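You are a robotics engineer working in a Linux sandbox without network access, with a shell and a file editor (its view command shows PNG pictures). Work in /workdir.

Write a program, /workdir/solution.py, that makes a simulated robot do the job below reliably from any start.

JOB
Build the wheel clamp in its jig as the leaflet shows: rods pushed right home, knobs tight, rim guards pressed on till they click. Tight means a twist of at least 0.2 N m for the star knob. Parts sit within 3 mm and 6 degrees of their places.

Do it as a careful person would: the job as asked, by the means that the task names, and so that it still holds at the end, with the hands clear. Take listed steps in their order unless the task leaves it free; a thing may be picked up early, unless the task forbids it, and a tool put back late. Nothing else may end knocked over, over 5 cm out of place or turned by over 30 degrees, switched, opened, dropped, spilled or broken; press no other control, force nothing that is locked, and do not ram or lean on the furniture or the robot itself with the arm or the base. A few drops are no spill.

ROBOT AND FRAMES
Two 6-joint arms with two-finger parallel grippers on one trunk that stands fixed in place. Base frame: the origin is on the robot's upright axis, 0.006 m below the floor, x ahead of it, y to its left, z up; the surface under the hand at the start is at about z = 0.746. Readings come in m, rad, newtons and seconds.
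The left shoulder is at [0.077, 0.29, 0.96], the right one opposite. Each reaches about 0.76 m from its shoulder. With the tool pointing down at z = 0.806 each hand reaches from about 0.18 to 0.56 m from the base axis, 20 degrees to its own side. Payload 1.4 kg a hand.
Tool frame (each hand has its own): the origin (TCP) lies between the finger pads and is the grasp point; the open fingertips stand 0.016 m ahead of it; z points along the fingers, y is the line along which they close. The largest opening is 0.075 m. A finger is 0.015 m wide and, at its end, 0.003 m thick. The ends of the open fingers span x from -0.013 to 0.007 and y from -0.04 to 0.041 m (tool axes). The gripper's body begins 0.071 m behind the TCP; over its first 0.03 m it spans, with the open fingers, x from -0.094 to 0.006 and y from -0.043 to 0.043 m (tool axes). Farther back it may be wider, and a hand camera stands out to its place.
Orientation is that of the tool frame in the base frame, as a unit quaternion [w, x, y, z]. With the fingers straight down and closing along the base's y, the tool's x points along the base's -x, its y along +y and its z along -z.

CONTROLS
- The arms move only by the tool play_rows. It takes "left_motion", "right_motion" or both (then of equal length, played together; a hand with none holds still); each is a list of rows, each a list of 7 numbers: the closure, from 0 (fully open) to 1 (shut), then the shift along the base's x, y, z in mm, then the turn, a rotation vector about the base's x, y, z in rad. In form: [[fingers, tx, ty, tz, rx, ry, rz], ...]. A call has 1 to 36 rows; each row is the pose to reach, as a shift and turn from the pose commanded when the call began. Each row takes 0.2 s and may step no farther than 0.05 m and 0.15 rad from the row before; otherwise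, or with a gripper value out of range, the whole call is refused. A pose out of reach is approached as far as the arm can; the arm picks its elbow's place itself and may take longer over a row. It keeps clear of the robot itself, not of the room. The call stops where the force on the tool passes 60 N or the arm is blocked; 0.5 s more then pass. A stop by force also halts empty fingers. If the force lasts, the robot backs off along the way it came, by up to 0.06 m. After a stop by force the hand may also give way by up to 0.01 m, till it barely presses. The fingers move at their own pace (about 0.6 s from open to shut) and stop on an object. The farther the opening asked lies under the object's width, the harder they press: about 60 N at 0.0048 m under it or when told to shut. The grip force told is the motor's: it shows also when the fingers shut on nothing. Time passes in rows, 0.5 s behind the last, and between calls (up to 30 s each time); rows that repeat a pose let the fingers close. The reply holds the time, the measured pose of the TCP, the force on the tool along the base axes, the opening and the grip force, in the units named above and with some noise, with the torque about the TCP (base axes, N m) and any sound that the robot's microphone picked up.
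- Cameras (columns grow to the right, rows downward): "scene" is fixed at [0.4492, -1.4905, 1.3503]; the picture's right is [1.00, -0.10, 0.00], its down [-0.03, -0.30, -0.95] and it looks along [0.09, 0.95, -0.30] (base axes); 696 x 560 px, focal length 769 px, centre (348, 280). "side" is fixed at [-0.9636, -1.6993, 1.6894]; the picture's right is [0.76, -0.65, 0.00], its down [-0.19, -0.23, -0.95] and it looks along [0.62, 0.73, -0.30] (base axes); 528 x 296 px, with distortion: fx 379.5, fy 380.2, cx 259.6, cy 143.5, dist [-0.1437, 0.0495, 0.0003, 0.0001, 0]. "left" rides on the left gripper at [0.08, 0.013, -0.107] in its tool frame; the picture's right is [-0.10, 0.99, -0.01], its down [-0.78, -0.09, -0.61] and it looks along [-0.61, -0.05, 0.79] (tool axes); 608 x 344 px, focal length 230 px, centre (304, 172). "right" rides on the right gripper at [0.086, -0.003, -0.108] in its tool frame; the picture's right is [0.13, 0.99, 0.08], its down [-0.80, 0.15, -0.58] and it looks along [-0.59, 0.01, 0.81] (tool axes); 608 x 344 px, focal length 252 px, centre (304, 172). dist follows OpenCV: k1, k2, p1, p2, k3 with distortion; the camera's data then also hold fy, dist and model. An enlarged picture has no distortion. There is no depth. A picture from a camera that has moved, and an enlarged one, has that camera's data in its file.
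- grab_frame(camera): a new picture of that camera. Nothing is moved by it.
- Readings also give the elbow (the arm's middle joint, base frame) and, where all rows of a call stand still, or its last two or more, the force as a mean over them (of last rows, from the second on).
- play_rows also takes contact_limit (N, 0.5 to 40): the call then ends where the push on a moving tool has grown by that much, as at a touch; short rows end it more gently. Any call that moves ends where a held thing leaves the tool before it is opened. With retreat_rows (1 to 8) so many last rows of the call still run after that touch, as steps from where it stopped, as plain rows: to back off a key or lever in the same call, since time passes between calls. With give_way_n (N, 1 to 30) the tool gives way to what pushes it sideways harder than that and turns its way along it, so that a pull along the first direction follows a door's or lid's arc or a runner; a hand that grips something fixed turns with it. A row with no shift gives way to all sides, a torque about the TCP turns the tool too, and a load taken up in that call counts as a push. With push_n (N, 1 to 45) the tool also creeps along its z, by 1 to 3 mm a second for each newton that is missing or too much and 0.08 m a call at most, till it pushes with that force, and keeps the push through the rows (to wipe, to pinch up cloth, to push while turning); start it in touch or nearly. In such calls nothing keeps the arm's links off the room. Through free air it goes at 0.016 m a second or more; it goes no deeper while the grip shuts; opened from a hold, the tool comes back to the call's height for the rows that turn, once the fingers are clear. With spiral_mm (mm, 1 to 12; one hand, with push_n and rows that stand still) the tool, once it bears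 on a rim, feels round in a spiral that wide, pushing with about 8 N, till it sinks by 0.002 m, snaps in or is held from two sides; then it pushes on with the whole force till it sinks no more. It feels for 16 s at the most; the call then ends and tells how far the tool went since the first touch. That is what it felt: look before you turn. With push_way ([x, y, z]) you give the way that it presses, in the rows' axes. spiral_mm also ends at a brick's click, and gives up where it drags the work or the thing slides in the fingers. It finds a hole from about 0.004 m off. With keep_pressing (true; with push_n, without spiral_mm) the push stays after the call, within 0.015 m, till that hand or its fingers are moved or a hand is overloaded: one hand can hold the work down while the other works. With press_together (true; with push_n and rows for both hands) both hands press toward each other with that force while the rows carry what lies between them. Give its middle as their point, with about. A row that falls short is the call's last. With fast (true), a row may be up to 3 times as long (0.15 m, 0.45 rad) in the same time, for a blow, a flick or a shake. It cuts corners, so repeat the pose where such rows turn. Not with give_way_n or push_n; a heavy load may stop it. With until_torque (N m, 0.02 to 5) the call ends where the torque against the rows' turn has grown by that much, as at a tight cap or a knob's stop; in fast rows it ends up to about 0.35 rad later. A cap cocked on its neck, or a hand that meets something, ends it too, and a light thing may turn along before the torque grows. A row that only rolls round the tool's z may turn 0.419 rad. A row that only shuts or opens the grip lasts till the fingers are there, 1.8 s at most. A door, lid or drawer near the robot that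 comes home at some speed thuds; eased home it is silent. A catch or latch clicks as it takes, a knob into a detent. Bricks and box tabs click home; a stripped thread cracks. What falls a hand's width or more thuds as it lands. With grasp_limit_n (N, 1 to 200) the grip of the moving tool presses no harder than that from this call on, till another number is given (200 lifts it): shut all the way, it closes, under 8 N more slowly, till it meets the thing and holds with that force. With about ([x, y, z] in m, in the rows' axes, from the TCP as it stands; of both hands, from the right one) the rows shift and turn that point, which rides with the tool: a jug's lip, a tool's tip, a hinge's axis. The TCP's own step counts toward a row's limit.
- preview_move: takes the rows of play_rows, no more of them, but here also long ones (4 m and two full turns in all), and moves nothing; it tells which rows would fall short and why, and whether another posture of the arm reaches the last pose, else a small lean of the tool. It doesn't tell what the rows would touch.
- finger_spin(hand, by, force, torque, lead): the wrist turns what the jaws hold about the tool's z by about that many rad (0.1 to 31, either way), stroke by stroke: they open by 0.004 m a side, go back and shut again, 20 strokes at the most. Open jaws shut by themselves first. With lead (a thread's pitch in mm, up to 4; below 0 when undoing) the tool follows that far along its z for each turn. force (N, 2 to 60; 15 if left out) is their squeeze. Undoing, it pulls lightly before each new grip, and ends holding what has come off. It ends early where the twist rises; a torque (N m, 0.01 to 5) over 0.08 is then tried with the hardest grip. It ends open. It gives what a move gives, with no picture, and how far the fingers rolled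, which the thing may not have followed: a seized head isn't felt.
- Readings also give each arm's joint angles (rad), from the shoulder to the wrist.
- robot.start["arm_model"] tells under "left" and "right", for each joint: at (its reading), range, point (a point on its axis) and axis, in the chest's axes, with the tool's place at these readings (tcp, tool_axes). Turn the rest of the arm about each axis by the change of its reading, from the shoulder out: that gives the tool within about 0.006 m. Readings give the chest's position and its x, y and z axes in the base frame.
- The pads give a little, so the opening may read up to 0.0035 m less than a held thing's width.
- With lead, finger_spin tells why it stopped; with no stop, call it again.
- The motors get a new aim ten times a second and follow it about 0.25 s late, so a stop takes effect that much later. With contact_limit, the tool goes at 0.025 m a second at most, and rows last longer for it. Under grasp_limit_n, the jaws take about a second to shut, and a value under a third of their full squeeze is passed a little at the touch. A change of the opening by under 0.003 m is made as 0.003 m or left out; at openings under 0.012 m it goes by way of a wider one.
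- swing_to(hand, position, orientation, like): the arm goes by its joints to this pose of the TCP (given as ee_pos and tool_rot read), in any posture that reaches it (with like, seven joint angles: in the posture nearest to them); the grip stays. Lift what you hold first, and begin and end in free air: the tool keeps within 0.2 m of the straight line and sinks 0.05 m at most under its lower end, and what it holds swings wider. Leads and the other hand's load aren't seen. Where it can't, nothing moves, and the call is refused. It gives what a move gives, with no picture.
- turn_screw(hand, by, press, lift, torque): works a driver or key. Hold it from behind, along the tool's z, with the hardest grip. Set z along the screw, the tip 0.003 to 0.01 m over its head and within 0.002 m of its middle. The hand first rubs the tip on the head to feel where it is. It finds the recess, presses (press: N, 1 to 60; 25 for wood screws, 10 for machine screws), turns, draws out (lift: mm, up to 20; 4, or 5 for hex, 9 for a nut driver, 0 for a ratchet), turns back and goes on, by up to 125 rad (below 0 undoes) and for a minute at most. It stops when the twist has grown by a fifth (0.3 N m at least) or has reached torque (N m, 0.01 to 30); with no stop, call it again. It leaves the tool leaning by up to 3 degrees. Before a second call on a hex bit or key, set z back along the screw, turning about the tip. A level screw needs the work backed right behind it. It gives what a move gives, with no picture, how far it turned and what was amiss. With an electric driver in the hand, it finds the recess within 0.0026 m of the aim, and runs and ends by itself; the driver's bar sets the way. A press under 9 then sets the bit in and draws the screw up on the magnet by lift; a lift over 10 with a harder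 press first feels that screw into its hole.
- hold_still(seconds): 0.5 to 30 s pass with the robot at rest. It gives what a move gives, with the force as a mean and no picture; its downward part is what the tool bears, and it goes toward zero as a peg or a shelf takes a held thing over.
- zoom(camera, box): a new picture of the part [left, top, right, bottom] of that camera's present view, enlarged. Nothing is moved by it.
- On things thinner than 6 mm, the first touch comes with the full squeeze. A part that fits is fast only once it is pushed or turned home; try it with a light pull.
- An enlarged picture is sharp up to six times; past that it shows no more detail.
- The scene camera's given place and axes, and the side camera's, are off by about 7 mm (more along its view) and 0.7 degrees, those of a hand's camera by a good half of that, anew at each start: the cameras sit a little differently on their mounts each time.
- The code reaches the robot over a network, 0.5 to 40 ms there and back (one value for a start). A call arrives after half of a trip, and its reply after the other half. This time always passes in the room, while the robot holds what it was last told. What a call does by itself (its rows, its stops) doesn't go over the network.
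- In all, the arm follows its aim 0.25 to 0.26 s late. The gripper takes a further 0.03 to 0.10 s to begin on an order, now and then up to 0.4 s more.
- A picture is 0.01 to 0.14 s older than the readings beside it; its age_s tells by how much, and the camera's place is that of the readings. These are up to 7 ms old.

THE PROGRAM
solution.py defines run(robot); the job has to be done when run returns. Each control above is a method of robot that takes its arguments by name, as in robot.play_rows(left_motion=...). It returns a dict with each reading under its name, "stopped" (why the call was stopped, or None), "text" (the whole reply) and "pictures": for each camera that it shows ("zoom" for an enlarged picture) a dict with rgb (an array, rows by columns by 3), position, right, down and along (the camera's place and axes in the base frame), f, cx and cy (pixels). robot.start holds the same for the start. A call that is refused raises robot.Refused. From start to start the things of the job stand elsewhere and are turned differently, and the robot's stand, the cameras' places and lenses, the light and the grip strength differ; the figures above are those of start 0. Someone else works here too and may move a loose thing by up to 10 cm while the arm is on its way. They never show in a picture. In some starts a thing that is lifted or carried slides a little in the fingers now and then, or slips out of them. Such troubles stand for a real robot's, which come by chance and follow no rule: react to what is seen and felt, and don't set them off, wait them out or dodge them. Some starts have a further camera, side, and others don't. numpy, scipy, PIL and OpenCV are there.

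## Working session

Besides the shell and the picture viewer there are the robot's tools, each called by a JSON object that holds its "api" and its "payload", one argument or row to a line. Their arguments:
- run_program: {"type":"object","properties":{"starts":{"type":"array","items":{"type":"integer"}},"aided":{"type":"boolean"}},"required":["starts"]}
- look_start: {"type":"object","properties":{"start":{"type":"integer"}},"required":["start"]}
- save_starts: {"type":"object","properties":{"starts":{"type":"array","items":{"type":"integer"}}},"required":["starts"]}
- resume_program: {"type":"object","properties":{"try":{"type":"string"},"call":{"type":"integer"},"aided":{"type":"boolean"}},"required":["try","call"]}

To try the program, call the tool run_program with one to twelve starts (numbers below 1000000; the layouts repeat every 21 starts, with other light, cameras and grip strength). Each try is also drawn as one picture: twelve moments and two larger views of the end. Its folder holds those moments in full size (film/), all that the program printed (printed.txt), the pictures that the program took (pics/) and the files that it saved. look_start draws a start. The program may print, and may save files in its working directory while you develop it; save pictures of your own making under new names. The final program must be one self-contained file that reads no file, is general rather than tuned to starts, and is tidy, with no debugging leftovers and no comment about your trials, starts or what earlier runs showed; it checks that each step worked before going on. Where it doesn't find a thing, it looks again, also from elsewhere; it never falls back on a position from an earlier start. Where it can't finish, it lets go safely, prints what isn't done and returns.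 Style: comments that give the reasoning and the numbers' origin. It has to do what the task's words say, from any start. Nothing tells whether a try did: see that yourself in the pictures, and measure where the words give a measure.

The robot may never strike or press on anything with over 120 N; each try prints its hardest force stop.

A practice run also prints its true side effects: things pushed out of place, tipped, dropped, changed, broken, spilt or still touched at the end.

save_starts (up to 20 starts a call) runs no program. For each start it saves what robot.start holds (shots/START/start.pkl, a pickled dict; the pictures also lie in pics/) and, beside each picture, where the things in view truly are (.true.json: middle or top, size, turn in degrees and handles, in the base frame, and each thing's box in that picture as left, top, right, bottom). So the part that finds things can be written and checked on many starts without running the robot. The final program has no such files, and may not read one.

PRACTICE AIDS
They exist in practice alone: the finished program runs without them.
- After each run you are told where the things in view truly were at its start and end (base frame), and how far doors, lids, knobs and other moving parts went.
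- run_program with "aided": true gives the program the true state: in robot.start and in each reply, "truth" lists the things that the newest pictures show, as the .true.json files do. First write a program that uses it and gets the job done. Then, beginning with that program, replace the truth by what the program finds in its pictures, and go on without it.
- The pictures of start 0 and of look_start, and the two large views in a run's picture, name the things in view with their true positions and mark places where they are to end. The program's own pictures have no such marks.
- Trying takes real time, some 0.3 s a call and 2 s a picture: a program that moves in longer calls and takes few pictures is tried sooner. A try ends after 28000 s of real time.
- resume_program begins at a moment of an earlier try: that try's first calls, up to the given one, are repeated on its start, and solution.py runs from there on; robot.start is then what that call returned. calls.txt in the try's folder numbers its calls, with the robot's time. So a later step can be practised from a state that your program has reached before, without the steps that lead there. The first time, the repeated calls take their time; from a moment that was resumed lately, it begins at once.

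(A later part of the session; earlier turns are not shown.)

```bash
cd /workdir && ls src && wc -l src/*.py && cat src/85_*.py
```

```text
10_geom.py
20_shapes.py
25_kinds.py
30_fit.py
40_arm.py
50_bench.py
60_calibrate.py
65_search.py
68_locate.py
70_survey.py
80_plan.py
85_handle.py
90_build.py
95_run.py
   233 src/10_geom.py
   168 src/20_shapes.py
   223 src/25_kinds.py
   307 src/30_fit.py
   304 src/40_arm.py
   161 src/50_bench.py
   182 src/60_calibrate.py
   241 src/65_search.py
    96 src/68_locate.py
   148 src/70_survey.py
   340 src/80_plan.py
   297 src/85_handle.py
   331 src/90_build.py
   115 src/95_run.py
  3146 total


# ---------------------------------------------------------------------------------------------
# Handling. Every grip and every approach is measured again by the hand's camera from close by,
# because only things seen in one picture are known against each other to tenths of a mm.
# ---------------------------------------------------------------------------------------------

def check_grip(arm):
    """The thinnest thing that is ever held is a stud of 6 mm."""
    if arm.gap < 2.5:
        thing, arm.load = arm.load, None
        raise Lost(thing, 'is not between the fingers')


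def fit_hold(bench, arm, view, askew=False):
    """Measure how the load sits in the fingers. It can only slide and turn between the pads,
    unless it was taken askew. It seldom does, so a fit that has it so must be clearly the better one."""
    def fit_near(guess):
        starts = [found for trial in trials for found in slide(shape, turned(guess, trial * DEG, pad), view, 10, 2, others)]
        starts = [(guess, 0), (guess, 2)] + [(T, 2) for _, T in sorted(starts, key=rating)[-3:]]
        return max((refine(shape, T, [view], prior, others, level, guess, far_bias=2.5) for T, level in starts),
                   key=lambda fit: fit.score - 0.02 * min(np.abs(apply(fit.T - guess, shape.corners)).max(), 4))

    check_grip(arm)
    if arm.load.name == 'guide rod':
        return
    shape, tool = arm.load.shape, arm.tool
    across = max(arm.hold[:3, 1:3].T, key=lambda axis: abs(axis[1]))  # of a bracket, from pad to pad
    askew = askew or arm.load.name in POCKET_Y and abs(across[1]) < math.cos(4 * DEG)
    believed, pad = tool @ arm.hold, apply(tool, PAD)
    others = bench.hulls(arm.load, pad)
    shift, turn = ((4, 4, 4), (20, 10, 20)) if askew else ((3, 0.3, 3), (0.7, 6, 0.7))
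    prior = spread(shift, np.array(turn) * DEG, tool[:3, :3], pad - believed[:3, 3])
    trials = [a * tool[:3, 1] for a in range(-24, 25, 4)] + [a * EZ for a in range(-32, 33, 4) if askew]
    fit = fit_near(believed)
    if askew and arm.load.name in POCKET_Y:
        squared = turned(arm.hold, arc(across, np.sign(across[1]) * EY), PAD)
        fit = max(fit, fit_near(tool @ shifted(squared, -squared[1, 3] * EY)), key=lambda fit: fit.score)
    if arm.load.name == 'star knob' and fit.score < 1.5 * FOUND:
        fit = max(fit, fit_near(believed @ spin(2, 30 * DEG)), key=lambda fit: fit.score)
    if fit.score < 1.2 * FOUND:
        sunk = max((fit_near(shifted(believed, -drop * EZ)) for drop in (6, 12, 18)), key=lambda fit: fit.score)
        fit = sunk if sunk.score > fit.score + 0.1 else fit
    view.log['fits'].append((arm.load.name, fit.T))  #D
    P('  hold %.2f' % fit.score, fit.count, tw(lever(PAD - arm.hold[:3, 3]) @ twist_to(arm.hold, inv(tool) @ fit.T)), 'gap %.1f' % arm.gap)  #D
    if fit.score > FOUND:
        arm.hold = inv(tool) @ fit.T
    arm.load.T = tool @ arm.hold


def grasp(bench, move):
    """Close the fingers on a thing as planned. False if it lies otherwise than the plan assumed."""
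    arm, thing = move.arm, move.thing
    grip, thing.origin = inv(thing.T) @ move.pick, Place(thing.T)
    bench.park(bench.other(arm))
    arm.opening = move.gap
    hover = shifted(move.pick, HOVER * way_out(move.pick))
    bench.travel(arm, hover)
    view = arm.look(thing.corners, 17)
    found = locate(bench, thing, [view], 14)
    if found and thing.name == 'guide rod':
        # From above neither its ends nor its height show, and taken off centre it would droop.
        found = inspect_rod(bench, thing, [arm], [view])
    if not found:
        raise Lost(thing, 'is gone from its place')
    change = twist_to(move.pick, thing.T @ grip)
    if norm(change[:2]) > 7 or abs(change[2]) > 6 or norm(change[3:]) > 6 * DEG:
        return False
    if thing.name == 'guide rod':
        bench.travel(arm, hover)
    for height in (14,) if move.drags else (14, 0):
        arm.settle(shifted(thing.T @ grip, height * way_out(move.pick)))
        locate(bench, thing, [arm.look(thing.corners, 8)], 4)
    arm.settle(thing.T @ grip)
    if move.drags:
        return True
    if move.rough and thing.name == 'guide rod':
        # Nearly shut, leaning fingers can go deeper before one of them meets the table.
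        arm.set_gap(2 * ROD_RADIUS * bench.scale + 2)
        lower(arm, arm.tool[2, 3] - 4.5, 4)
    # The full squeeze would shoot a light part out of a poor grip, or before it has settled.
    arm.set_gap(0, 12)
    if not (move.rough and thing.name in SMALL_PARTS or thing.name == 'star knob' and abs(thing.T[2, 2]) < 0.9):
        arm.set_gap(0)
    arm.load, arm.hold, arm.clicked = thing, inv(grip), False
    check_grip(arm)
    return True


def take_up(bench, arm):
    """Lift the load; from under something, by a sidestep that also leaves the hand 3 mm."""
    def room(way):
        shifts = [*np.linspace(way * EZ, way, 4), *np.linspace(way, way + HOVER * EZ, 5)]
        return min(bench.leeway(arm, np.array([shifted(arm.tool, shift) for shift in shifts])).min(), 3)

    ways = ways_from_under(bench, arm.load) if pinned(bench, arm.load) else []
    if ways:
        way = max(ways, key=room)
        arm.shift(way * EZ, 6)
        arm.shift(way * [1, 1, 0], 6)
    arm.shift(HOVER * upwards(arm.tool), 8)


def lower(arm, height, lag=7.0):
    """Go down till the tool is at this height or trails its aim by `lag` mm, which takes about as
    many newtons, but five times that close to the shoulder; friction alone accounts for up to 4 mm
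    or 8 N. Returns how far it is left above."""
    while True:
        above, behind = arm.tool[2, 3] - height, arm.reading[2, 3] - arm.aim[2, 3]
        P('    lower above %.1f behind %.1f' % (above, behind), arm.force, (arm.reading - arm.aim)[:2, 3])  #D
        if above < 0.3 or max(behind, arm.force[2] - 8) > lag:
            return above
        arm.shift(-min(max(above, 1.5), lag + 1.5 - behind) * EZ, 4)


def let_go(arm, gap):
    arm.load = None
    arm.set_gap(gap)
    arm.shift(HOVER * way_out(arm.tool), 8)


def present_grip(arm):
    """The pads give, so a part is about 2 mm wider than the opening reads."""
    return Grips([(0, arm.gap + 2, [inv(arm.hold)])])


def way_to_hold(bench, arm, place):
    """The best tool pose that has the load at a place, as it is now held, and the opening there."""
    tools, costs, gaps = best_tools(bench, arm, arm.load, place, present_grip(arm))
    if costs[0] == np.inf:
        raise Trouble(f'the {arm.load.name} cannot be put down as it is held')
    return tools[0], gaps[0]


def carry(bench, arm, place, shift):
    """Take the load to a place but for `shift`, and see there whether it has slid. Returns the
    tool's pose for the load being at the place, and how wide the fingers may open there."""
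    bench.travel(arm, shifted(way_to_hold(bench, arm, place)[0], shift))
    fit_hold(bench, arm, arm.look(arm.load.corners, 12))
    tool, gap = way_to_hold(bench, arm, place)
    if norm(twist_to(arm.tool, tool)[3:]) > 6 * DEG:
        bench.travel(arm, shifted(tool, shift))
    return tool, gap


def easiest_place(bench, arm, waiting=None):
    """Where the load is best laid as it is now held, so that it is easy to take again."""
    thing = arm.load
    costs = [(best_tools(bench, arm, thing, place, present_grip(arm))[1][0] + norm((place.T - thing.T)[:3, 3]) / 200, place)
             for place in free_places(bench, thing, thing.kind.rests, waiting)]
    costs = [(cost + cost_when_due(bench, thing, place.T), place)
             for cost, place in sorted(costs, key=rating)[:12]]
    return min([(TOO_TIGHT, thing.origin)] + costs, key=rating)[1]


def put_down(bench, arm, place):
    thing = arm.load
    tool, gap = carry(bench, arm, place, 20 * EZ)
    arm.settle(shifted(tool, 7 * EZ), 1.5, 2, 3)
    lower(arm, tool[2, 3] - 3, 4.5)
    thing.T = shifted(place.T, (thing.middle - apply(place.T, thing.kind.middle)) * [1, 1, 0])
    let_go(arm, gap)
    if thing.name in POCKET_Y and any(place.leans):
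        # Onto which face a bracket has tipped shows only in pictures from several sides.
        bench.things.remove(thing)
        return seek(bench, thing.kind, thing.middle)
    # Whether a rod has stayed shows only from the side, and is seen to when it is taken again.
    if thing.name != 'guide rod' and not locate(bench, thing, [arm.look(thing.corners, 20)], 18, fresh=True):
        raise Lost(thing, 'did not stay where it was put')


def drag(bench, move):
    """Slide a thing that lies between the open fingers."""
    arm, thing, way = move.arm, move.thing, -move.place.way[0]
    P('DRAG', way)  #D
    if thing.name == 'guide rod':
        # The fingers go as low as they can and only cage it: shut, they would ride up on it.
        lower(arm, bench.table + 19, 4)
        arm.push(shifted(arm.tool, 1.5 * EZ), 0 * EZ)
        arm.set_gap(2 * ROD_RADIUS * bench.scale + 1)
    else:
        arm.set_gap(0, 8)
    end = shifted(arm.tool, way)
    arm.shift(way, 6)
    arm.settle(end, 3, 3, square=5 * DEG)
    P('  dragged', arm.gap, arm.force); arm.look(thing.corners, 20)  #D
    thing.T = shifted(thing.T, way)
    # The upper finger has to come well off a knob's top, or it would pull the knob over.
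    let_go(arm, 44 if thing.name == 'star knob' else move.gap)
    if not locate(bench, thing, [arm.look(thing.corners, 20)], 18, fresh=True):
        raise Lost(thing, 'did not follow the fingers')


def perform(bench, move, waiting=None):
    """Carry out a move. True if it leaves the part in the hand, ready for its seat."""
    arm = move.arm
    P('move', move.thing.name, move.thing.middle.round(), arm.side, '%.1f' % move.cost, '%.0f' % (angle(move.pick[:3, 2], -EZ) / DEG), *(('%.0f' % (angle(move.put[:3, 2], -EZ) / DEG), 'to', getattr(move.place, 'label', move.place.T[:3, 3].round())) if move.place else ['ROUGH']))  #D
    if not grasp(bench, move):
        return False
    if move.drags:
        return drag(bench, move)
    take_up(bench, arm)
    fit_hold(bench, arm, arm.look(move.thing.corners, 12), askew=move.rough)
    if not isinstance(move.place, Seat):
        put_down(bench, arm, move.place or easiest_place(bench, arm, waiting))
    return arm.load is not None


def make_room(bench, move):
    """Lay aside a part that stands in the way of a move, or one that is in its way in turn.
    False if there is none."""
    blocker = move.blocker(bench)
    if blocker:
        move.thing.waiting = True
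        try:
            aside = plan(bench, [blocker], waiting=move)
            if not make_room(bench, aside):
                perform(bench, aside, move)
        finally:
            move.thing.waiting = False
    return blocker is not None


def bring(bench, seat):
    """Get a part for this seat into a hand, held so that it can be built in."""
    for _ in range(12):
        move = plan(bench, [thing for thing in bench.things if thing.loose and thing.name == seat.name], seat)
        if not make_room(bench, move) and perform(bench, move):
            return move.arm
    raise Trouble(f'no {seat.name} could be brought')


def see_host(bench, seat, view, host=None):
    """How the thing that takes this seat's part appears shifted in a view, as a transform. Where a
    guard covers its claw's tip, or leaves few of its edges in sight, the claw's bracket serves."""
    host, spot = host or (seat.host.thing if seat.host else bench.jig), seat.T[:3, 3]
    others = bench.hulls(host, host.middle)
    prior = spread(1.5, 0.3 * DEG, pivot=spot - host.T[:3, 3])
    starts = [host.T] + [T for _, T in slide(host.shape, host.T, view, 6, 1, others, 2)]
    fit = max((refine(host.shape, T, [view], prior, others, believed=host.T) for T in starts), key=lambda fit: fit.score)
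    if host.name == 'clamp claw' and (seat.thing or fit.count < 60 or fit.score < FOUND):
        return see_host(bench, seat, view, host.seat.host.thing)
    view.log['fits'].append((host.name, fit.T))  #D
    P('  host %.2f' % fit.score, fit.count, tw(lever(spot - host.T[:3, 3]) @ twist_to(host.T, fit.T)), host.name[:5])  #D
    return fit.T @ inv(host.T) if fit.score > FOUND else np.eye(4)


def offer(bench, arm, seat, home, short=0.0):
    """Steer the load by sight to 2.5 mm over the mouth of its seat, and `short` mm from there
    towards the camera. Returns the tool's pose for the load being home."""
    thing = arm.load
    for attempt, height in enumerate([6, 3] + 9 * [2.5]):
        view = arm.look(np.vstack([thing.corners, circle(24) + seat.T[:3, 3]]), 4)
        fit_hold(bench, arm, view)
        goal = see_host(bench, seat, view) @ home
        back = unit((view.eye - goal[:3, 3]) * [1, 1, 0])
        miss = twist_to(thing.T, shifted(goal, (seat.depth + height) * EZ + short * back))
        P('  miss across %.2f along %.2f' % (np.cross(miss[:3], back)[2], -miss[:3] @ back), tw(miss)[2:])  #D
        sideways = abs(np.cross(miss[:3], back)[2])
        if height < 3 and sideways < 0.45 and norm(miss[:2]) < 1 and abs(miss[2]) < 3 and norm(miss[3:]) < 2 * DEG:
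            break
        arm.shift(0.75 * miss, about=thing.T[:3, 3])
        # Friction may keep it from getting any nearer, but a slip in the fingers is worth more tries.
        if attempt > 5 and norm(miss[3:]) < 3 * DEG:
            break
    return goal @ inv(arm.hold)


def insert(bench, arm, seat, enough):
    """Start a round part `enough` mm into its seat. Pictures tell left and right to 0.2 mm but
    distance only to 1 mm, so it lands short and slides on, lightly, till it drops in. Returns the
    tool's height for the part being home, and how wide the fingers may open there."""
    tool, gap = carry(bench, arm, seat, seat.way[0])
    home = tool @ arm.hold
    for short in (1, 0, 2, -1, 0.5, 3, -2):
        tool = offer(bench, arm, seat, home, short)
        ready, mouth = arm.aim, shifted(tool @ arm.hold, seat.depth * EZ)[:3, 3]
        onward = unit((mouth - (tool @ arm.mount)[:3, 3]) * [1, 1, 0])
        for slide_on, sink in ((0, arm.load.T[2, 3] - mouth[2] + 2), (2, 2), (0.5, 2), (0, 2), (0, 2), (0, 2)):
            arm.shift(slide_on * onward - sink * EZ, 1.5)
            off = arm.load.T[:3, 3] - mouth
            P('  @ %.2f %.2f %.2f' % (np.cross(off, onward)[2], off @ onward, off[2]), 'behind %.1f' % (arm.reading - arm.aim)[2, 3], arm.force)  #D
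            if norm(off[:2]) > 4 or off[2] < 1.5 - enough:
                break
        # Once it has caught, leaning fingers jam it sideways; a push straight down frees it, or
        # else one that circles a little.
        for force in [-5.5 * EZ, -7 * EZ, *circle(2, -7, 4)] if off[2] < -1.5 else ():
            arm.push(arm.tool, force)
            off = arm.load.T[:3, 3] - mouth
            P('  @ %.2f %.2f %.2f' % (np.cross(off, onward)[2], off @ onward, off[2]), 'pushed', arm.force)  #D
            if arm.clicked or off[2] < -enough and norm(off[:2]) < 7:
                return tool[2, 3], gap
            if norm(off[:2]) > 7:
                break
        P('MISSED')  #D
        arm.shift(twist_to(arm.aim, shifted(ready, 8 * EZ)))
    raise Trouble(f'the {seat.label} does not go on')
```

```bash
cd /workdir && cat src/90_*.py src/95_*.py
```

```text
# ---------------------------------------------------------------------------------------------
# The steps. Each has two halves: one takes the part from the hand to its seat, and the other
# looks whether it is home and works on it till it is.
# ---------------------------------------------------------------------------------------------

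HOME = 2.2  # mm that a part may seem off: the 3 allowed, less the error of a picture


def release(arm, seat, gap):
    seat.take(arm.load)
    arm.push(arm.tool, 0 * EZ, rows=2)
    let_go(arm, gap)
    seat.thing.T = seat.T


def press_home(bench, arm, seat, height):
    """Press the load down to where the tool has this height, and a guard on till it clicks. A push
    fit may take 42 N. The claws stand 20 mm outside the pockets and 70 mm over them, so the clamp's
    weight bears only 10 N there; what goes beyond that has to lean inwards by 20 in 70."""
    # Whatever happens now, it is not lifted again: a guard would take its claw along.
    seat.take(arm.load)
    arm.push(shifted(arm.tool, (height - arm.tool[2, 3]) * EZ), -6 * EZ, rows=6)
    upright, inward = arm.tool, -np.sign(apply(inv(bench.jig.T), seat.T[:3, 3])[0]) * bench.jig.T[:3, 0]
    for force in range(10, 53, 6):
        if seat.name == 'rim guard' and not arm.clicked:
            arm.push(arm.tool, (force - 8) * 20 / 70 * inward - force * EZ, rows=2)
            P('   press', force, arm.force, arm.clicked)  #D
    seat.firm = arm.clicked
    arm.push(upright, -3 * EZ)


def set_bracket(bench, arm, seat):
    tool, gap = carry(bench, arm, seat, seat.way[0])
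    home = tool @ arm.hold
    for _ in range(4):
        if lower(arm, offer(bench, arm, seat, home)[2, 3] - 1) < 3.5:
            return release(arm, seat, gap)
        P('MISSED')  #D
        arm.shift(20 * EZ)
    raise Trouble(f'the {seat.label} does not go into its pocket')


def set_upright(bench, arm, seat):
    height, gap = insert(bench, arm, seat, 6)
    press_home(bench, arm, seat, height)
    release(arm, seat, gap)


def seen_rise(bench, seat, arm, enough=HOME):
    """How many mm a part stands over its seat. The arm that has just left it looks first, if there
    is one; unless that shows less than `enough`, it is looked at from other sides too."""
    thing, sights, fits = seat.thing, [], []
    thing.T = seat.T
    headings = range(0, 60, 12) if thing.name == 'star knob' else [0]
    prior = spread((1, 1, 5), np.array([2, 2, 2 * len(headings)]) * DEG)
    for _ in range(3):
        arm = arm or bench.face(thing, thing.marks, lambda some: 4 * some[:, 2] + likeness(some, sights))
        view, arm = arm.look(np.vstack([thing.corners, circle(24) + seat.T[:3, 3] - 25 * EZ]), 12), None
        sights.append(unit(view.eye - thing.middle))
        seen = see_host(bench, seat, view)
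        fit = max((refine(thing.shape, seen @ seat.T @ at(z=rise) @ spin(2, turn * DEG), [view], prior,
                          bench.hulls(thing, thing.middle), 2)
                   for rise in np.arange(0, seat.depth, 4) for turn in headings), key=lambda fit: fit.score)
        view.log['fits'].append((thing.name, fit.T))  #D
        P('seated %.2f' % fit.score, tw(twist_to(seen @ seat.T, fit.T)), terr(thing))  #D
        if fit.score > FOUND:
            # A lean of 4 degrees counts like standing just too high.
            rise = max((fit.T - seen @ seat.T)[2, 3], HOME - 4 + angle(fit.T[:3, 2], EZ) / DEG)
            if rise < enough:
                return rise
            fits.append((fit.score, rise, inv(seen) @ fit.T))
    if not fits:
        raise Lost(thing, 'is not in its seat')
    _, rise, thing.T = max(fits, key=rating)
    return rise


def finish_upright(bench, seat, arm):
    thing = seat.thing
    for again in (True, True, True, False):
        # Short of its click a guard stands only 2 mm high. One that is seen right down after
        # several full pushes is on, even if nothing was heard.
        enough = HOME if seat.firm or thing.name != 'rim guard' else -math.inf if again else 1
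        if seen_rise(bench, seat, arm, enough) < enough:
            return
        move = Move(bench, thing, Grasps(bench, thing, Place(thing.T)))
        P('AGAIN', move.cost)  #D
        if again and move.cost < np.inf and grasp(bench, move):
            arm = move.arm
            press_home(bench, arm, seat, arm.tool[2, 3] + (seat.T - thing.T)[2, 3])
            release(arm, seat, move.gap)
    raise Lost(thing, 'sits wrongly')


def sight_rod(bench, arm, seat, order):
    """Measure the held rod against the sliding bracket. The hand's own fingers hide the rod's tip,
    so the other hand looks, from above and from the side."""
    rod, tool = arm.load, arm.tool
    mouth = seat.depth - rod.shape.bounds[1, 2]
    marks = apply(seat.T, np.arange(mouth + 10, mouth + 130, 15)[:, None] * EZ)
    views = []
    for liked in (EZ + bench.jig.T[:3, 0], -bench.jig.T[:3, 0] - EZ / 2)[::order]:
        other = bench.face(rod, marks[:5], lambda sights: -5 * sights @ liked, [bench.other(arm)])
        views.append(other.look(np.vstack([marks, seat.host.thing.corners]), 5))
        views[-1].T = inv(see_host(bench, seat, views[-1])) @ views[-1].T
        views[-1].log['T'] = views[-1].T; views[-1].log['fits'] = [(seat.host.name, seat.host.T)]  #D
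    prior = spread(4, np.array([1, 4, 1]) * DEG, tool[:3, :3], apply(tool, PAD) - rod.middle)
    fit = fit_rod(rod.shape, rod.T, views, prior, 16, bench.hulls(rod) + arm.hulls())
    for view in views: view.log['fits'].append((rod.name, fit.T))  #D
    P('  rod %.2f' % fit.score, fit.count, tw(twist_to(rod.T, fit.T)), [unit(v.eye - marks[0]) for v in views])  #D
    if fit.score < FOUND:
        raise Trouble('the rod in the hand could not be seen')
    rod.T, arm.hold = fit.T, inv(tool) @ fit.T


def glide(arm, T, way, stride=20.0):
    """Move along `way` so as to end at T, and take out the drift across it after every stride.
    Gives up where the tool trails by 12 mm or is stopped. Returns how far it is left short."""
    ahead, count = unit(way), math.ceil(norm(way) / stride)
    goals = [arm.reading_for(shifted(T, share * way)) for share in np.linspace(-1, 0, count + 1)]
    with contextlib.suppress(Trouble):
        for last, goal in zip(goals, goals[1:]):
            miss = twist_to(arm.reading, last)
            trailing = miss[:3] @ ahead
            P('    glide', tw(miss), arm.force)  #D
            if trailing > 12:
                break
            miss[:3] -= trailing * ahead
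            arm.shift(twist_to(last, goal) + 0.6 * miss, 6)
    return (T[:3, 3] - arm.tool[:3, 3]) @ ahead


def line_up_rod(bench, arm, seat, home):
    """Hold the rod in line with its bores. Returns the tool's pose for the rod being home."""
    for attempt in range(3):
        sight_rod(bench, arm, seat, (-1) ** attempt)
        rod, tool = arm.load, home @ inv(arm.hold)
        miss = np.cross(apply(rod.T, rod.shape.bounds * EZ) - home[:3, 3], home[:3, 2])
        P('  miss', miss.ravel(), terr(rod))  #D
        tip = apply(inv(tool) @ seat.T, rod.shape.bounds[0] * EZ)
        arm.settle(shifted(tool, seat.way[0]), 1.0, 0.8, 8, tip, 0.6 * DEG)
        if np.abs(miss).max() < 4:
            break
    bench.park(bench.other(arm))
    return tool


def set_rod(bench, arm, seat):
    rod, ahead, (outside, inside) = arm.load, -seat.T[:3, 2], seat.way
    tool, gap = carry(bench, arm, seat, outside - 20 * ahead)
    home = tool @ arm.hold
    arm.settle(shifted(tool, outside), 2, 2, square=0.6 * DEG)
    for _ in range(4):
        tool = line_up_rod(bench, arm, seat, home)
        short = glide(arm, shifted(tool, inside), inside - outside, 10)
        P('short %.1f' % short)  #D
        # A rod that butts against the carriage stays 22 mm short.
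        if short < 12:
            release(arm, seat, gap)
            rod.T = shifted(seat.T, inside - short * ahead)
            return
        glide(arm, shifted(tool, outside), outside - inside + short * ahead)
    raise Trouble(f'the {seat.label} does not go into its bores')


def retake_rod(bench, seat, rod):
    """A rod that slips once it is in the first bore hangs there with its tail down. It is taken
    as it was held, lifted level, drawn out and set anew."""
    level = seat.T @ at(z=apply(inv(seat.T), rod.middle)[2])
    mouth = apply(seat.T, (seat.depth - rod.shape.bounds[1, 2]) * EZ)
    move = Move(bench, rod, Grasps(bench, rod, seat))
    grip, out = inv(seat.T) @ move.pick, shifted(move.pick, seat.way[0])
    for droop in (8, 0, 4, 12):
        rod.T = turned(level, droop * DEG * seat.T[:3, 0], mouth)
        if inspect_rod(bench, rod):
            move.pick = rod.T @ grip
            if grasp(bench, move):
                move.arm.shift(twist_to(move.arm.tool, level @ grip), 6)
                glide(move.arm, out, (out - level @ grip)[:3, 3])
                return set_rod(bench, move.arm, seat)
    raise Lost(rod, 'was not found')


def shove_rod(bench, seat):
    """Push a rod home by its tail, with the fingers leaning the way that it goes."""
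    rod, ahead = seat.thing, -seat.T[:3, 2]
    way = (seat.T[:3, 3] - rod.middle) @ ahead * ahead
    tail = Grips([(8 + 8 * G[2, 2], 2 * ROD_RADIUS, [G])
                  for G in round_grips(LYING, ROD_HALF - 16, 6, range(-60, 61, 10)) if G[2, 2] < 0.01], bench.scale)
    place = Place(seat.T, (-way, 0 * EZ))
    move = Move(bench, rod, Grasps(bench, rod, place, tail))
    if move.cost == np.inf:
        raise Trouble(f'the {seat.label} cannot be taken by its tail')
    arm, move.place, move.pick, move.put = move.arm, place, shifted(move.pick, -way), move.pick
    P('shove', arm.side, '%.1f' % move.cost, move.put[:3, 2], move.put[:3, 0], move.blocker(bench))  #D
    if make_room(bench, move):
        return
    bench.park(bench.other(arm))
    arm.opening = move.gap
    bench.travel(arm, shifted(move.pick, 25 * EZ))
    arm.settle(move.pick, 0.8, 0.8, 4)
    arm.set_gap(0)
    if arm.gap < ROD_RADIUS:
        raise Lost(rod, 'is not in its bores')
    short = glide(arm, move.put, way)
    if short > 15:
        # Its tip has met a bore's edge; stirring the tail helps it in.
        P('STIR %.1f' % short)  #D
        for stir in circle(3, 0, 4) @ seat.T[:3, :3].T:
            arm.push(shifted(move.put, -short * ahead), 8 * ahead + stir)
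        arm.push(arm.tool, 3 * ahead)
    else:
        arm.push(move.put, 18 * ahead, rows=8)
        P('push', tw(twist_to(arm.tool, move.put)), arm.force)  #D
        arm.push(move.put, 3 * ahead)
        seat.firm = True
    rod.T = shifted(seat.T, min((arm.tool - move.put)[:3, 3] @ ahead, 0) * ahead)
    let_go(arm, move.gap)


def rod_short(bench, seat):
    """By how many mm a rod's tail, seen from above, is short of home."""
    rod, ahead = seat.thing, -seat.T[:3, 2]
    marks = apply(rod.T, (rod.shape.bounds[1, 2] - np.arange(-10, 35, 10))[:, None] * EZ)
    arm = bench.face(rod, marks, lambda sights: 5 * np.abs(sights @ ahead) - 2 * sights[:, 2])
    view = arm.look(np.vstack([marks, seat.host.thing.corners]), 15)
    view.T = inv(see_host(bench, seat, view)) @ view.T
    fit = fit_rod(rod.shape, rod.T, [view], spread((0.5, 0.5, 10), 0.2 * DEG, rod.T[:3, :3]), 10, bench.hulls(rod))
    view.log['T'] = view.T; view.log['fits'] = [(seat.host.name, seat.host.T), (rod.name, fit.T)]  #D
    P('rod short %.1f seen %.1f score %.2f' % ((seat.T - rod.T)[:3, 3] @ ahead, (seat.T - fit.T)[:3, 3] @ ahead, fit.score), fit.count)  #D
    return (seat.T - fit.T)[:3, 3] @ ahead


def finish_rod(bench, seat, _):
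    last = math.inf
    for _ in range(6):
        if seat.firm:
            short = rod_short(bench, seat)
            seat.thing.T = seat.T @ at(z=short)
            # The brackets' play in their pockets makes a rod that is home seem up to 2 mm short.
            # Deep in the last bore nothing but its cap can stop it twice at the same spot.
            if short < HOME + 2 or last - 1 < short < 8:
                return
            last = short
        shove_rod(bench, seat)
    raise Trouble(f'the {seat.label} does not go home')


KNOB_GAP = 48  # the star is 37 to 40 mm across
THREAD, PITCH = 7.2, 1.2  # mm that a knob runs down once it rests on the stud, and mm a turn
TIGHT = 0.5  # N m as read: the 0.2 asked for, with room for the joints' friction


def best_stroke(bench, seat):
    """The longest clockwise stroke that a hand can make on a knob: the arm and its tool poses.
    An upright hand seldom reaches that far, so a leaning one swings round the stud. Close to its
    joints' limits an arm is less exact, so a stroke there counts for a third."""
    knob, strokes = seat.thing, []
    grips = [G for G in knob.kind.grips.poses if G[1, 1] > 0.999 and G[0, 2] > -0.01 and G[2, 2] < 0]
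    for arm, grip in itertools.product(bench.arms, grips):
        tools = seat.T @ spin(2, -np.arange(72) * 5 * DEG) @ grip
        slack = np.minimum(arm.joints(tools)[1], arm.joints(shifted(tools, 8 * EZ))[1])
        roomy = room_costs(bench, arm, knob, tools, KNOB_GAP) < 2.5
        for good, worth in ((roomy & (slack > 0.35), 3), (roomy & (slack > 0.1), 1)):
            for first in np.flatnonzero(good & ~np.roll(good, 1)):
                count = np.roll(good, -first).argmin()
                spare = max(count - 37, 0) // 2
                strokes.append((worth * min(count, 37) - grip[0, 2], arm, np.roll(tools, -first, 0)[spare:count - spare]))
    return max(strokes, key=rating)[1:]


def knob_torque(arm, seat):
    """How hard (N m) a knob resists being turned clockwise. Friction alone shows as 0.1."""
    return (arm.torque + np.cross(arm.tool[:3, 3] - seat.T[:3, 3], arm.force) / 1000)[2]


def tighten(bench, seat):
    """Run a knob down stroke by stroke. A grip of 15 N slips at 0.3 to 0.9 N m, so the end of the
    thread is met softly. What twist is still missing there is given with the full grip."""
    knob, (arm, tools) = seat.thing, best_stroke(bench, seat)
    bench.park(bench.other(arm))
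    arm.opening, left = KNOB_GAP, (knob.T - seat.T)[2, 3]
    bench.travel(arm, shifted(tools[0], 25 * EZ))
    while left > -THREAD / 2:
        knob.T = shifted(seat.T, max(left, 0) * EZ)
        stroke = shifted(see_host(bench, seat, arm.look(knob.corners, 25)) @ tools, max(left, 0) * EZ)
        stroke = stroke[arm.joints(stroke)[1] > 0]
        arm.settle(stroke[0], 2, 2, square=2 * DEG)
        arm.set_gap(0, 15)
        if arm.gap < 25:
            raise Lost(knob, 'is not on its stud')
        # Aiming 3 mm low keeps some newtons on the thread, so that it takes.
        path = arm.joints(shifted(stroke, -3 * EZ))[0]
        for k in range(0, len(path) - 1, 6):
            arm.follow(path[k:k + 7], 1.4)
            if knob_torque(arm, seat) > TIGHT / 2:
                if knob_torque(arm, seat) < TIGHT:
                    arm.set_gap(0)
                    arm.push(arm.tool, 0 * EZ, -1.1 * EZ)
                P('tight?', knob_torque(arm, seat), left, terr(seat.thing))  #D
                tight = knob_torque(arm, seat) >= TIGHT
                arm.push(arm.tool, 0 * EZ, -0.2 * EZ, rows=2)
                if tight:
                    let_go(arm, KNOB_GAP)
                    knob.T = seat.T
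                    return arm
                arm.set_gap(0, 15)
        left -= PITCH * (len(path) - 1) / 72
        arm.set_gap(KNOB_GAP)
        arm.follow(arm.joints(stroke)[0][::-1], 1.4)
    raise Trouble(f'the {seat.label} does not get tight')


def set_knob(bench, arm, seat):
    release(arm, seat, insert(bench, arm, seat, 4.5)[1])
    seat.thing.T = shifted(seat.T, THREAD * bench.scale * EZ)


def finish_knob(bench, seat, arm):
    if not seat.firm:
        arm = tighten(bench, seat)
    seat.firm = seen_rise(bench, seat, arm) < HOME
    if not seat.firm:
        raise Trouble(f'the {seat.label} binds short of its seat')


STEPS = {'guide rod': (set_rod, finish_rod), 'star knob': (set_knob, finish_knob),
         **dict.fromkeys(('clamp claw', 'rim guard'), (set_upright, finish_upright)),
         **dict.fromkeys(POCKET_Y, (set_bracket, finish_upright))}


# ---------------------------------------------------------------------------------------------
# The job as a whole, and getting back on track after a slip or a part that someone has moved.
# ---------------------------------------------------------------------------------------------

def free_hands(bench):
    """Take off all force, lift the hands, and lay down whatever they still hold."""
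    for arm in bench.arms:
        if arm.lag > 7:
            arm.push(arm.tool, 0 * EZ)
        if arm.load and arm.load.loose:
            with contextlib.suppress(Trouble):
                arm.shift(0.75 * HOVER * upwards(arm.tool))
                fit_hold(bench, arm, arm.look(arm.load.corners, 20))
                put_down(bench, arm, easiest_place(bench, arm))
        if arm.load and arm.load.loose:
            # As a last resort it is let down onto whatever lies under it.
            arm.load.lost = True
            with contextlib.suppress(Trouble):
                lower(arm, bench.table, 5)
        if arm.load or arm.tool[2, 3] < bench.table + 130:
            let_go(arm, arm.opening or arm.gap + SPARE[0])


def find_lost(bench, seat=None):
    """Look for the lost parts anew. One that was lost right at this seat and is nowhere else may
    have dropped into it; that is left for the step's own checks to tell."""
    for thing in [thing for thing in bench.things if thing.lost]:
        bench.things.remove(thing)
        if thing.seat:
            thing.seat.thing, thing.seat.firm = None, False
        try:
            seek(bench, thing.kind, thing.middle)
        except Trouble:
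            if not seat or seat.name != thing.name or norm(apply(inv(seat.T), thing.middle)[:2]) > 15:
                raise
            thing, bench.unseen = Thing(thing.kind, thing.T), 0
            bench.things.append(thing)
            if thing.name == 'guide rod':
                retake_rod(bench, seat, thing)
            else:
                thing.T = shifted(seat.T, THREAD * EZ)
                seat.take(thing)
    restock(bench)


def fetch_early(bench, tried):
    """For far parts the hand has to come in low, which it can only do while the jig is empty."""
    find_lost(bench)
    for thing in [thing for thing in bench.things if thing.name in SMALL_PARTS] * 6:
        if sum(norm(thing.middle - spot) < 20 for spot in tried) < 6 and cost_when_due(bench, thing, thing.T) > 4:
            tried.append(thing.middle)
            move = plan(bench, [thing])
            if not make_room(bench, move):
                perform(bench, move)


def build_in(bench, seat):
    place, finish = STEPS[seat.name]
    arm = None
    find_lost(bench, seat)
    if seat.thing is None:
        arm = bring(bench, seat)
        place(bench, arm, seat)
    finish(bench, seat, arm)
    seat.done = True
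    ckpt(bench, seat.label)  #D


def review(bench):
    """Pressing on the guards can rock the clamp, so see that both its ends still sit in the jig."""
    for seat in bench.seats:
        if seat.name in ('end bracket', 'sliding bracket') and seen_rise(bench, seat, None) > HOME:
            seat.done = False
            raise Trouble('the clamp has come up out of its jig')


def persist(tries, step, bench, *arguments):
    """Do a step; if anything at all goes wrong in it, free the hands and begin it again."""
    for attempt in range(tries):
        try:
            if attempt:
                free_hands(bench)
            return step(bench, *arguments)
        except Exception as trouble:
            P('TROUBLE', trouble if isinstance(trouble, Trouble) else traceback.format_exc()); ckpt(bench, 'trouble')  #D
            if attempt == tries - 1:
                raise
            print(f'Trying again: {trouble}')
            bench.mishaps += [arm.tool for arm in bench.arms]


def run(robot):
    bench = Bench(robot)
    try:
        persist(3, calibrate, bench)
        persist(3, take_stock, bench)
        bench.seats = make_seats(bench)
        ckpt(bench, 'stock')  #D
        with contextlib.suppress(Trouble):
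            persist(10, fetch_early, bench, [])
        ckpt(bench, 'early')  #D
        for seat in bench.seats:
            persist(8, build_in, bench, seat)
        persist(2, review, bench)
        print('The clamp is built.')
    except Exception as trouble:
        left = [seat.label for seat in bench.seats if not seat.done] or ['the whole clamp']
        print(f'Stopped: {trouble}. Not done: {", ".join(left)}.')
            free_hands(bench)
    for arm in bench.arms:
        with contextlib.suppress(Trouble, robot.Refused):
            bench.park(arm)
```

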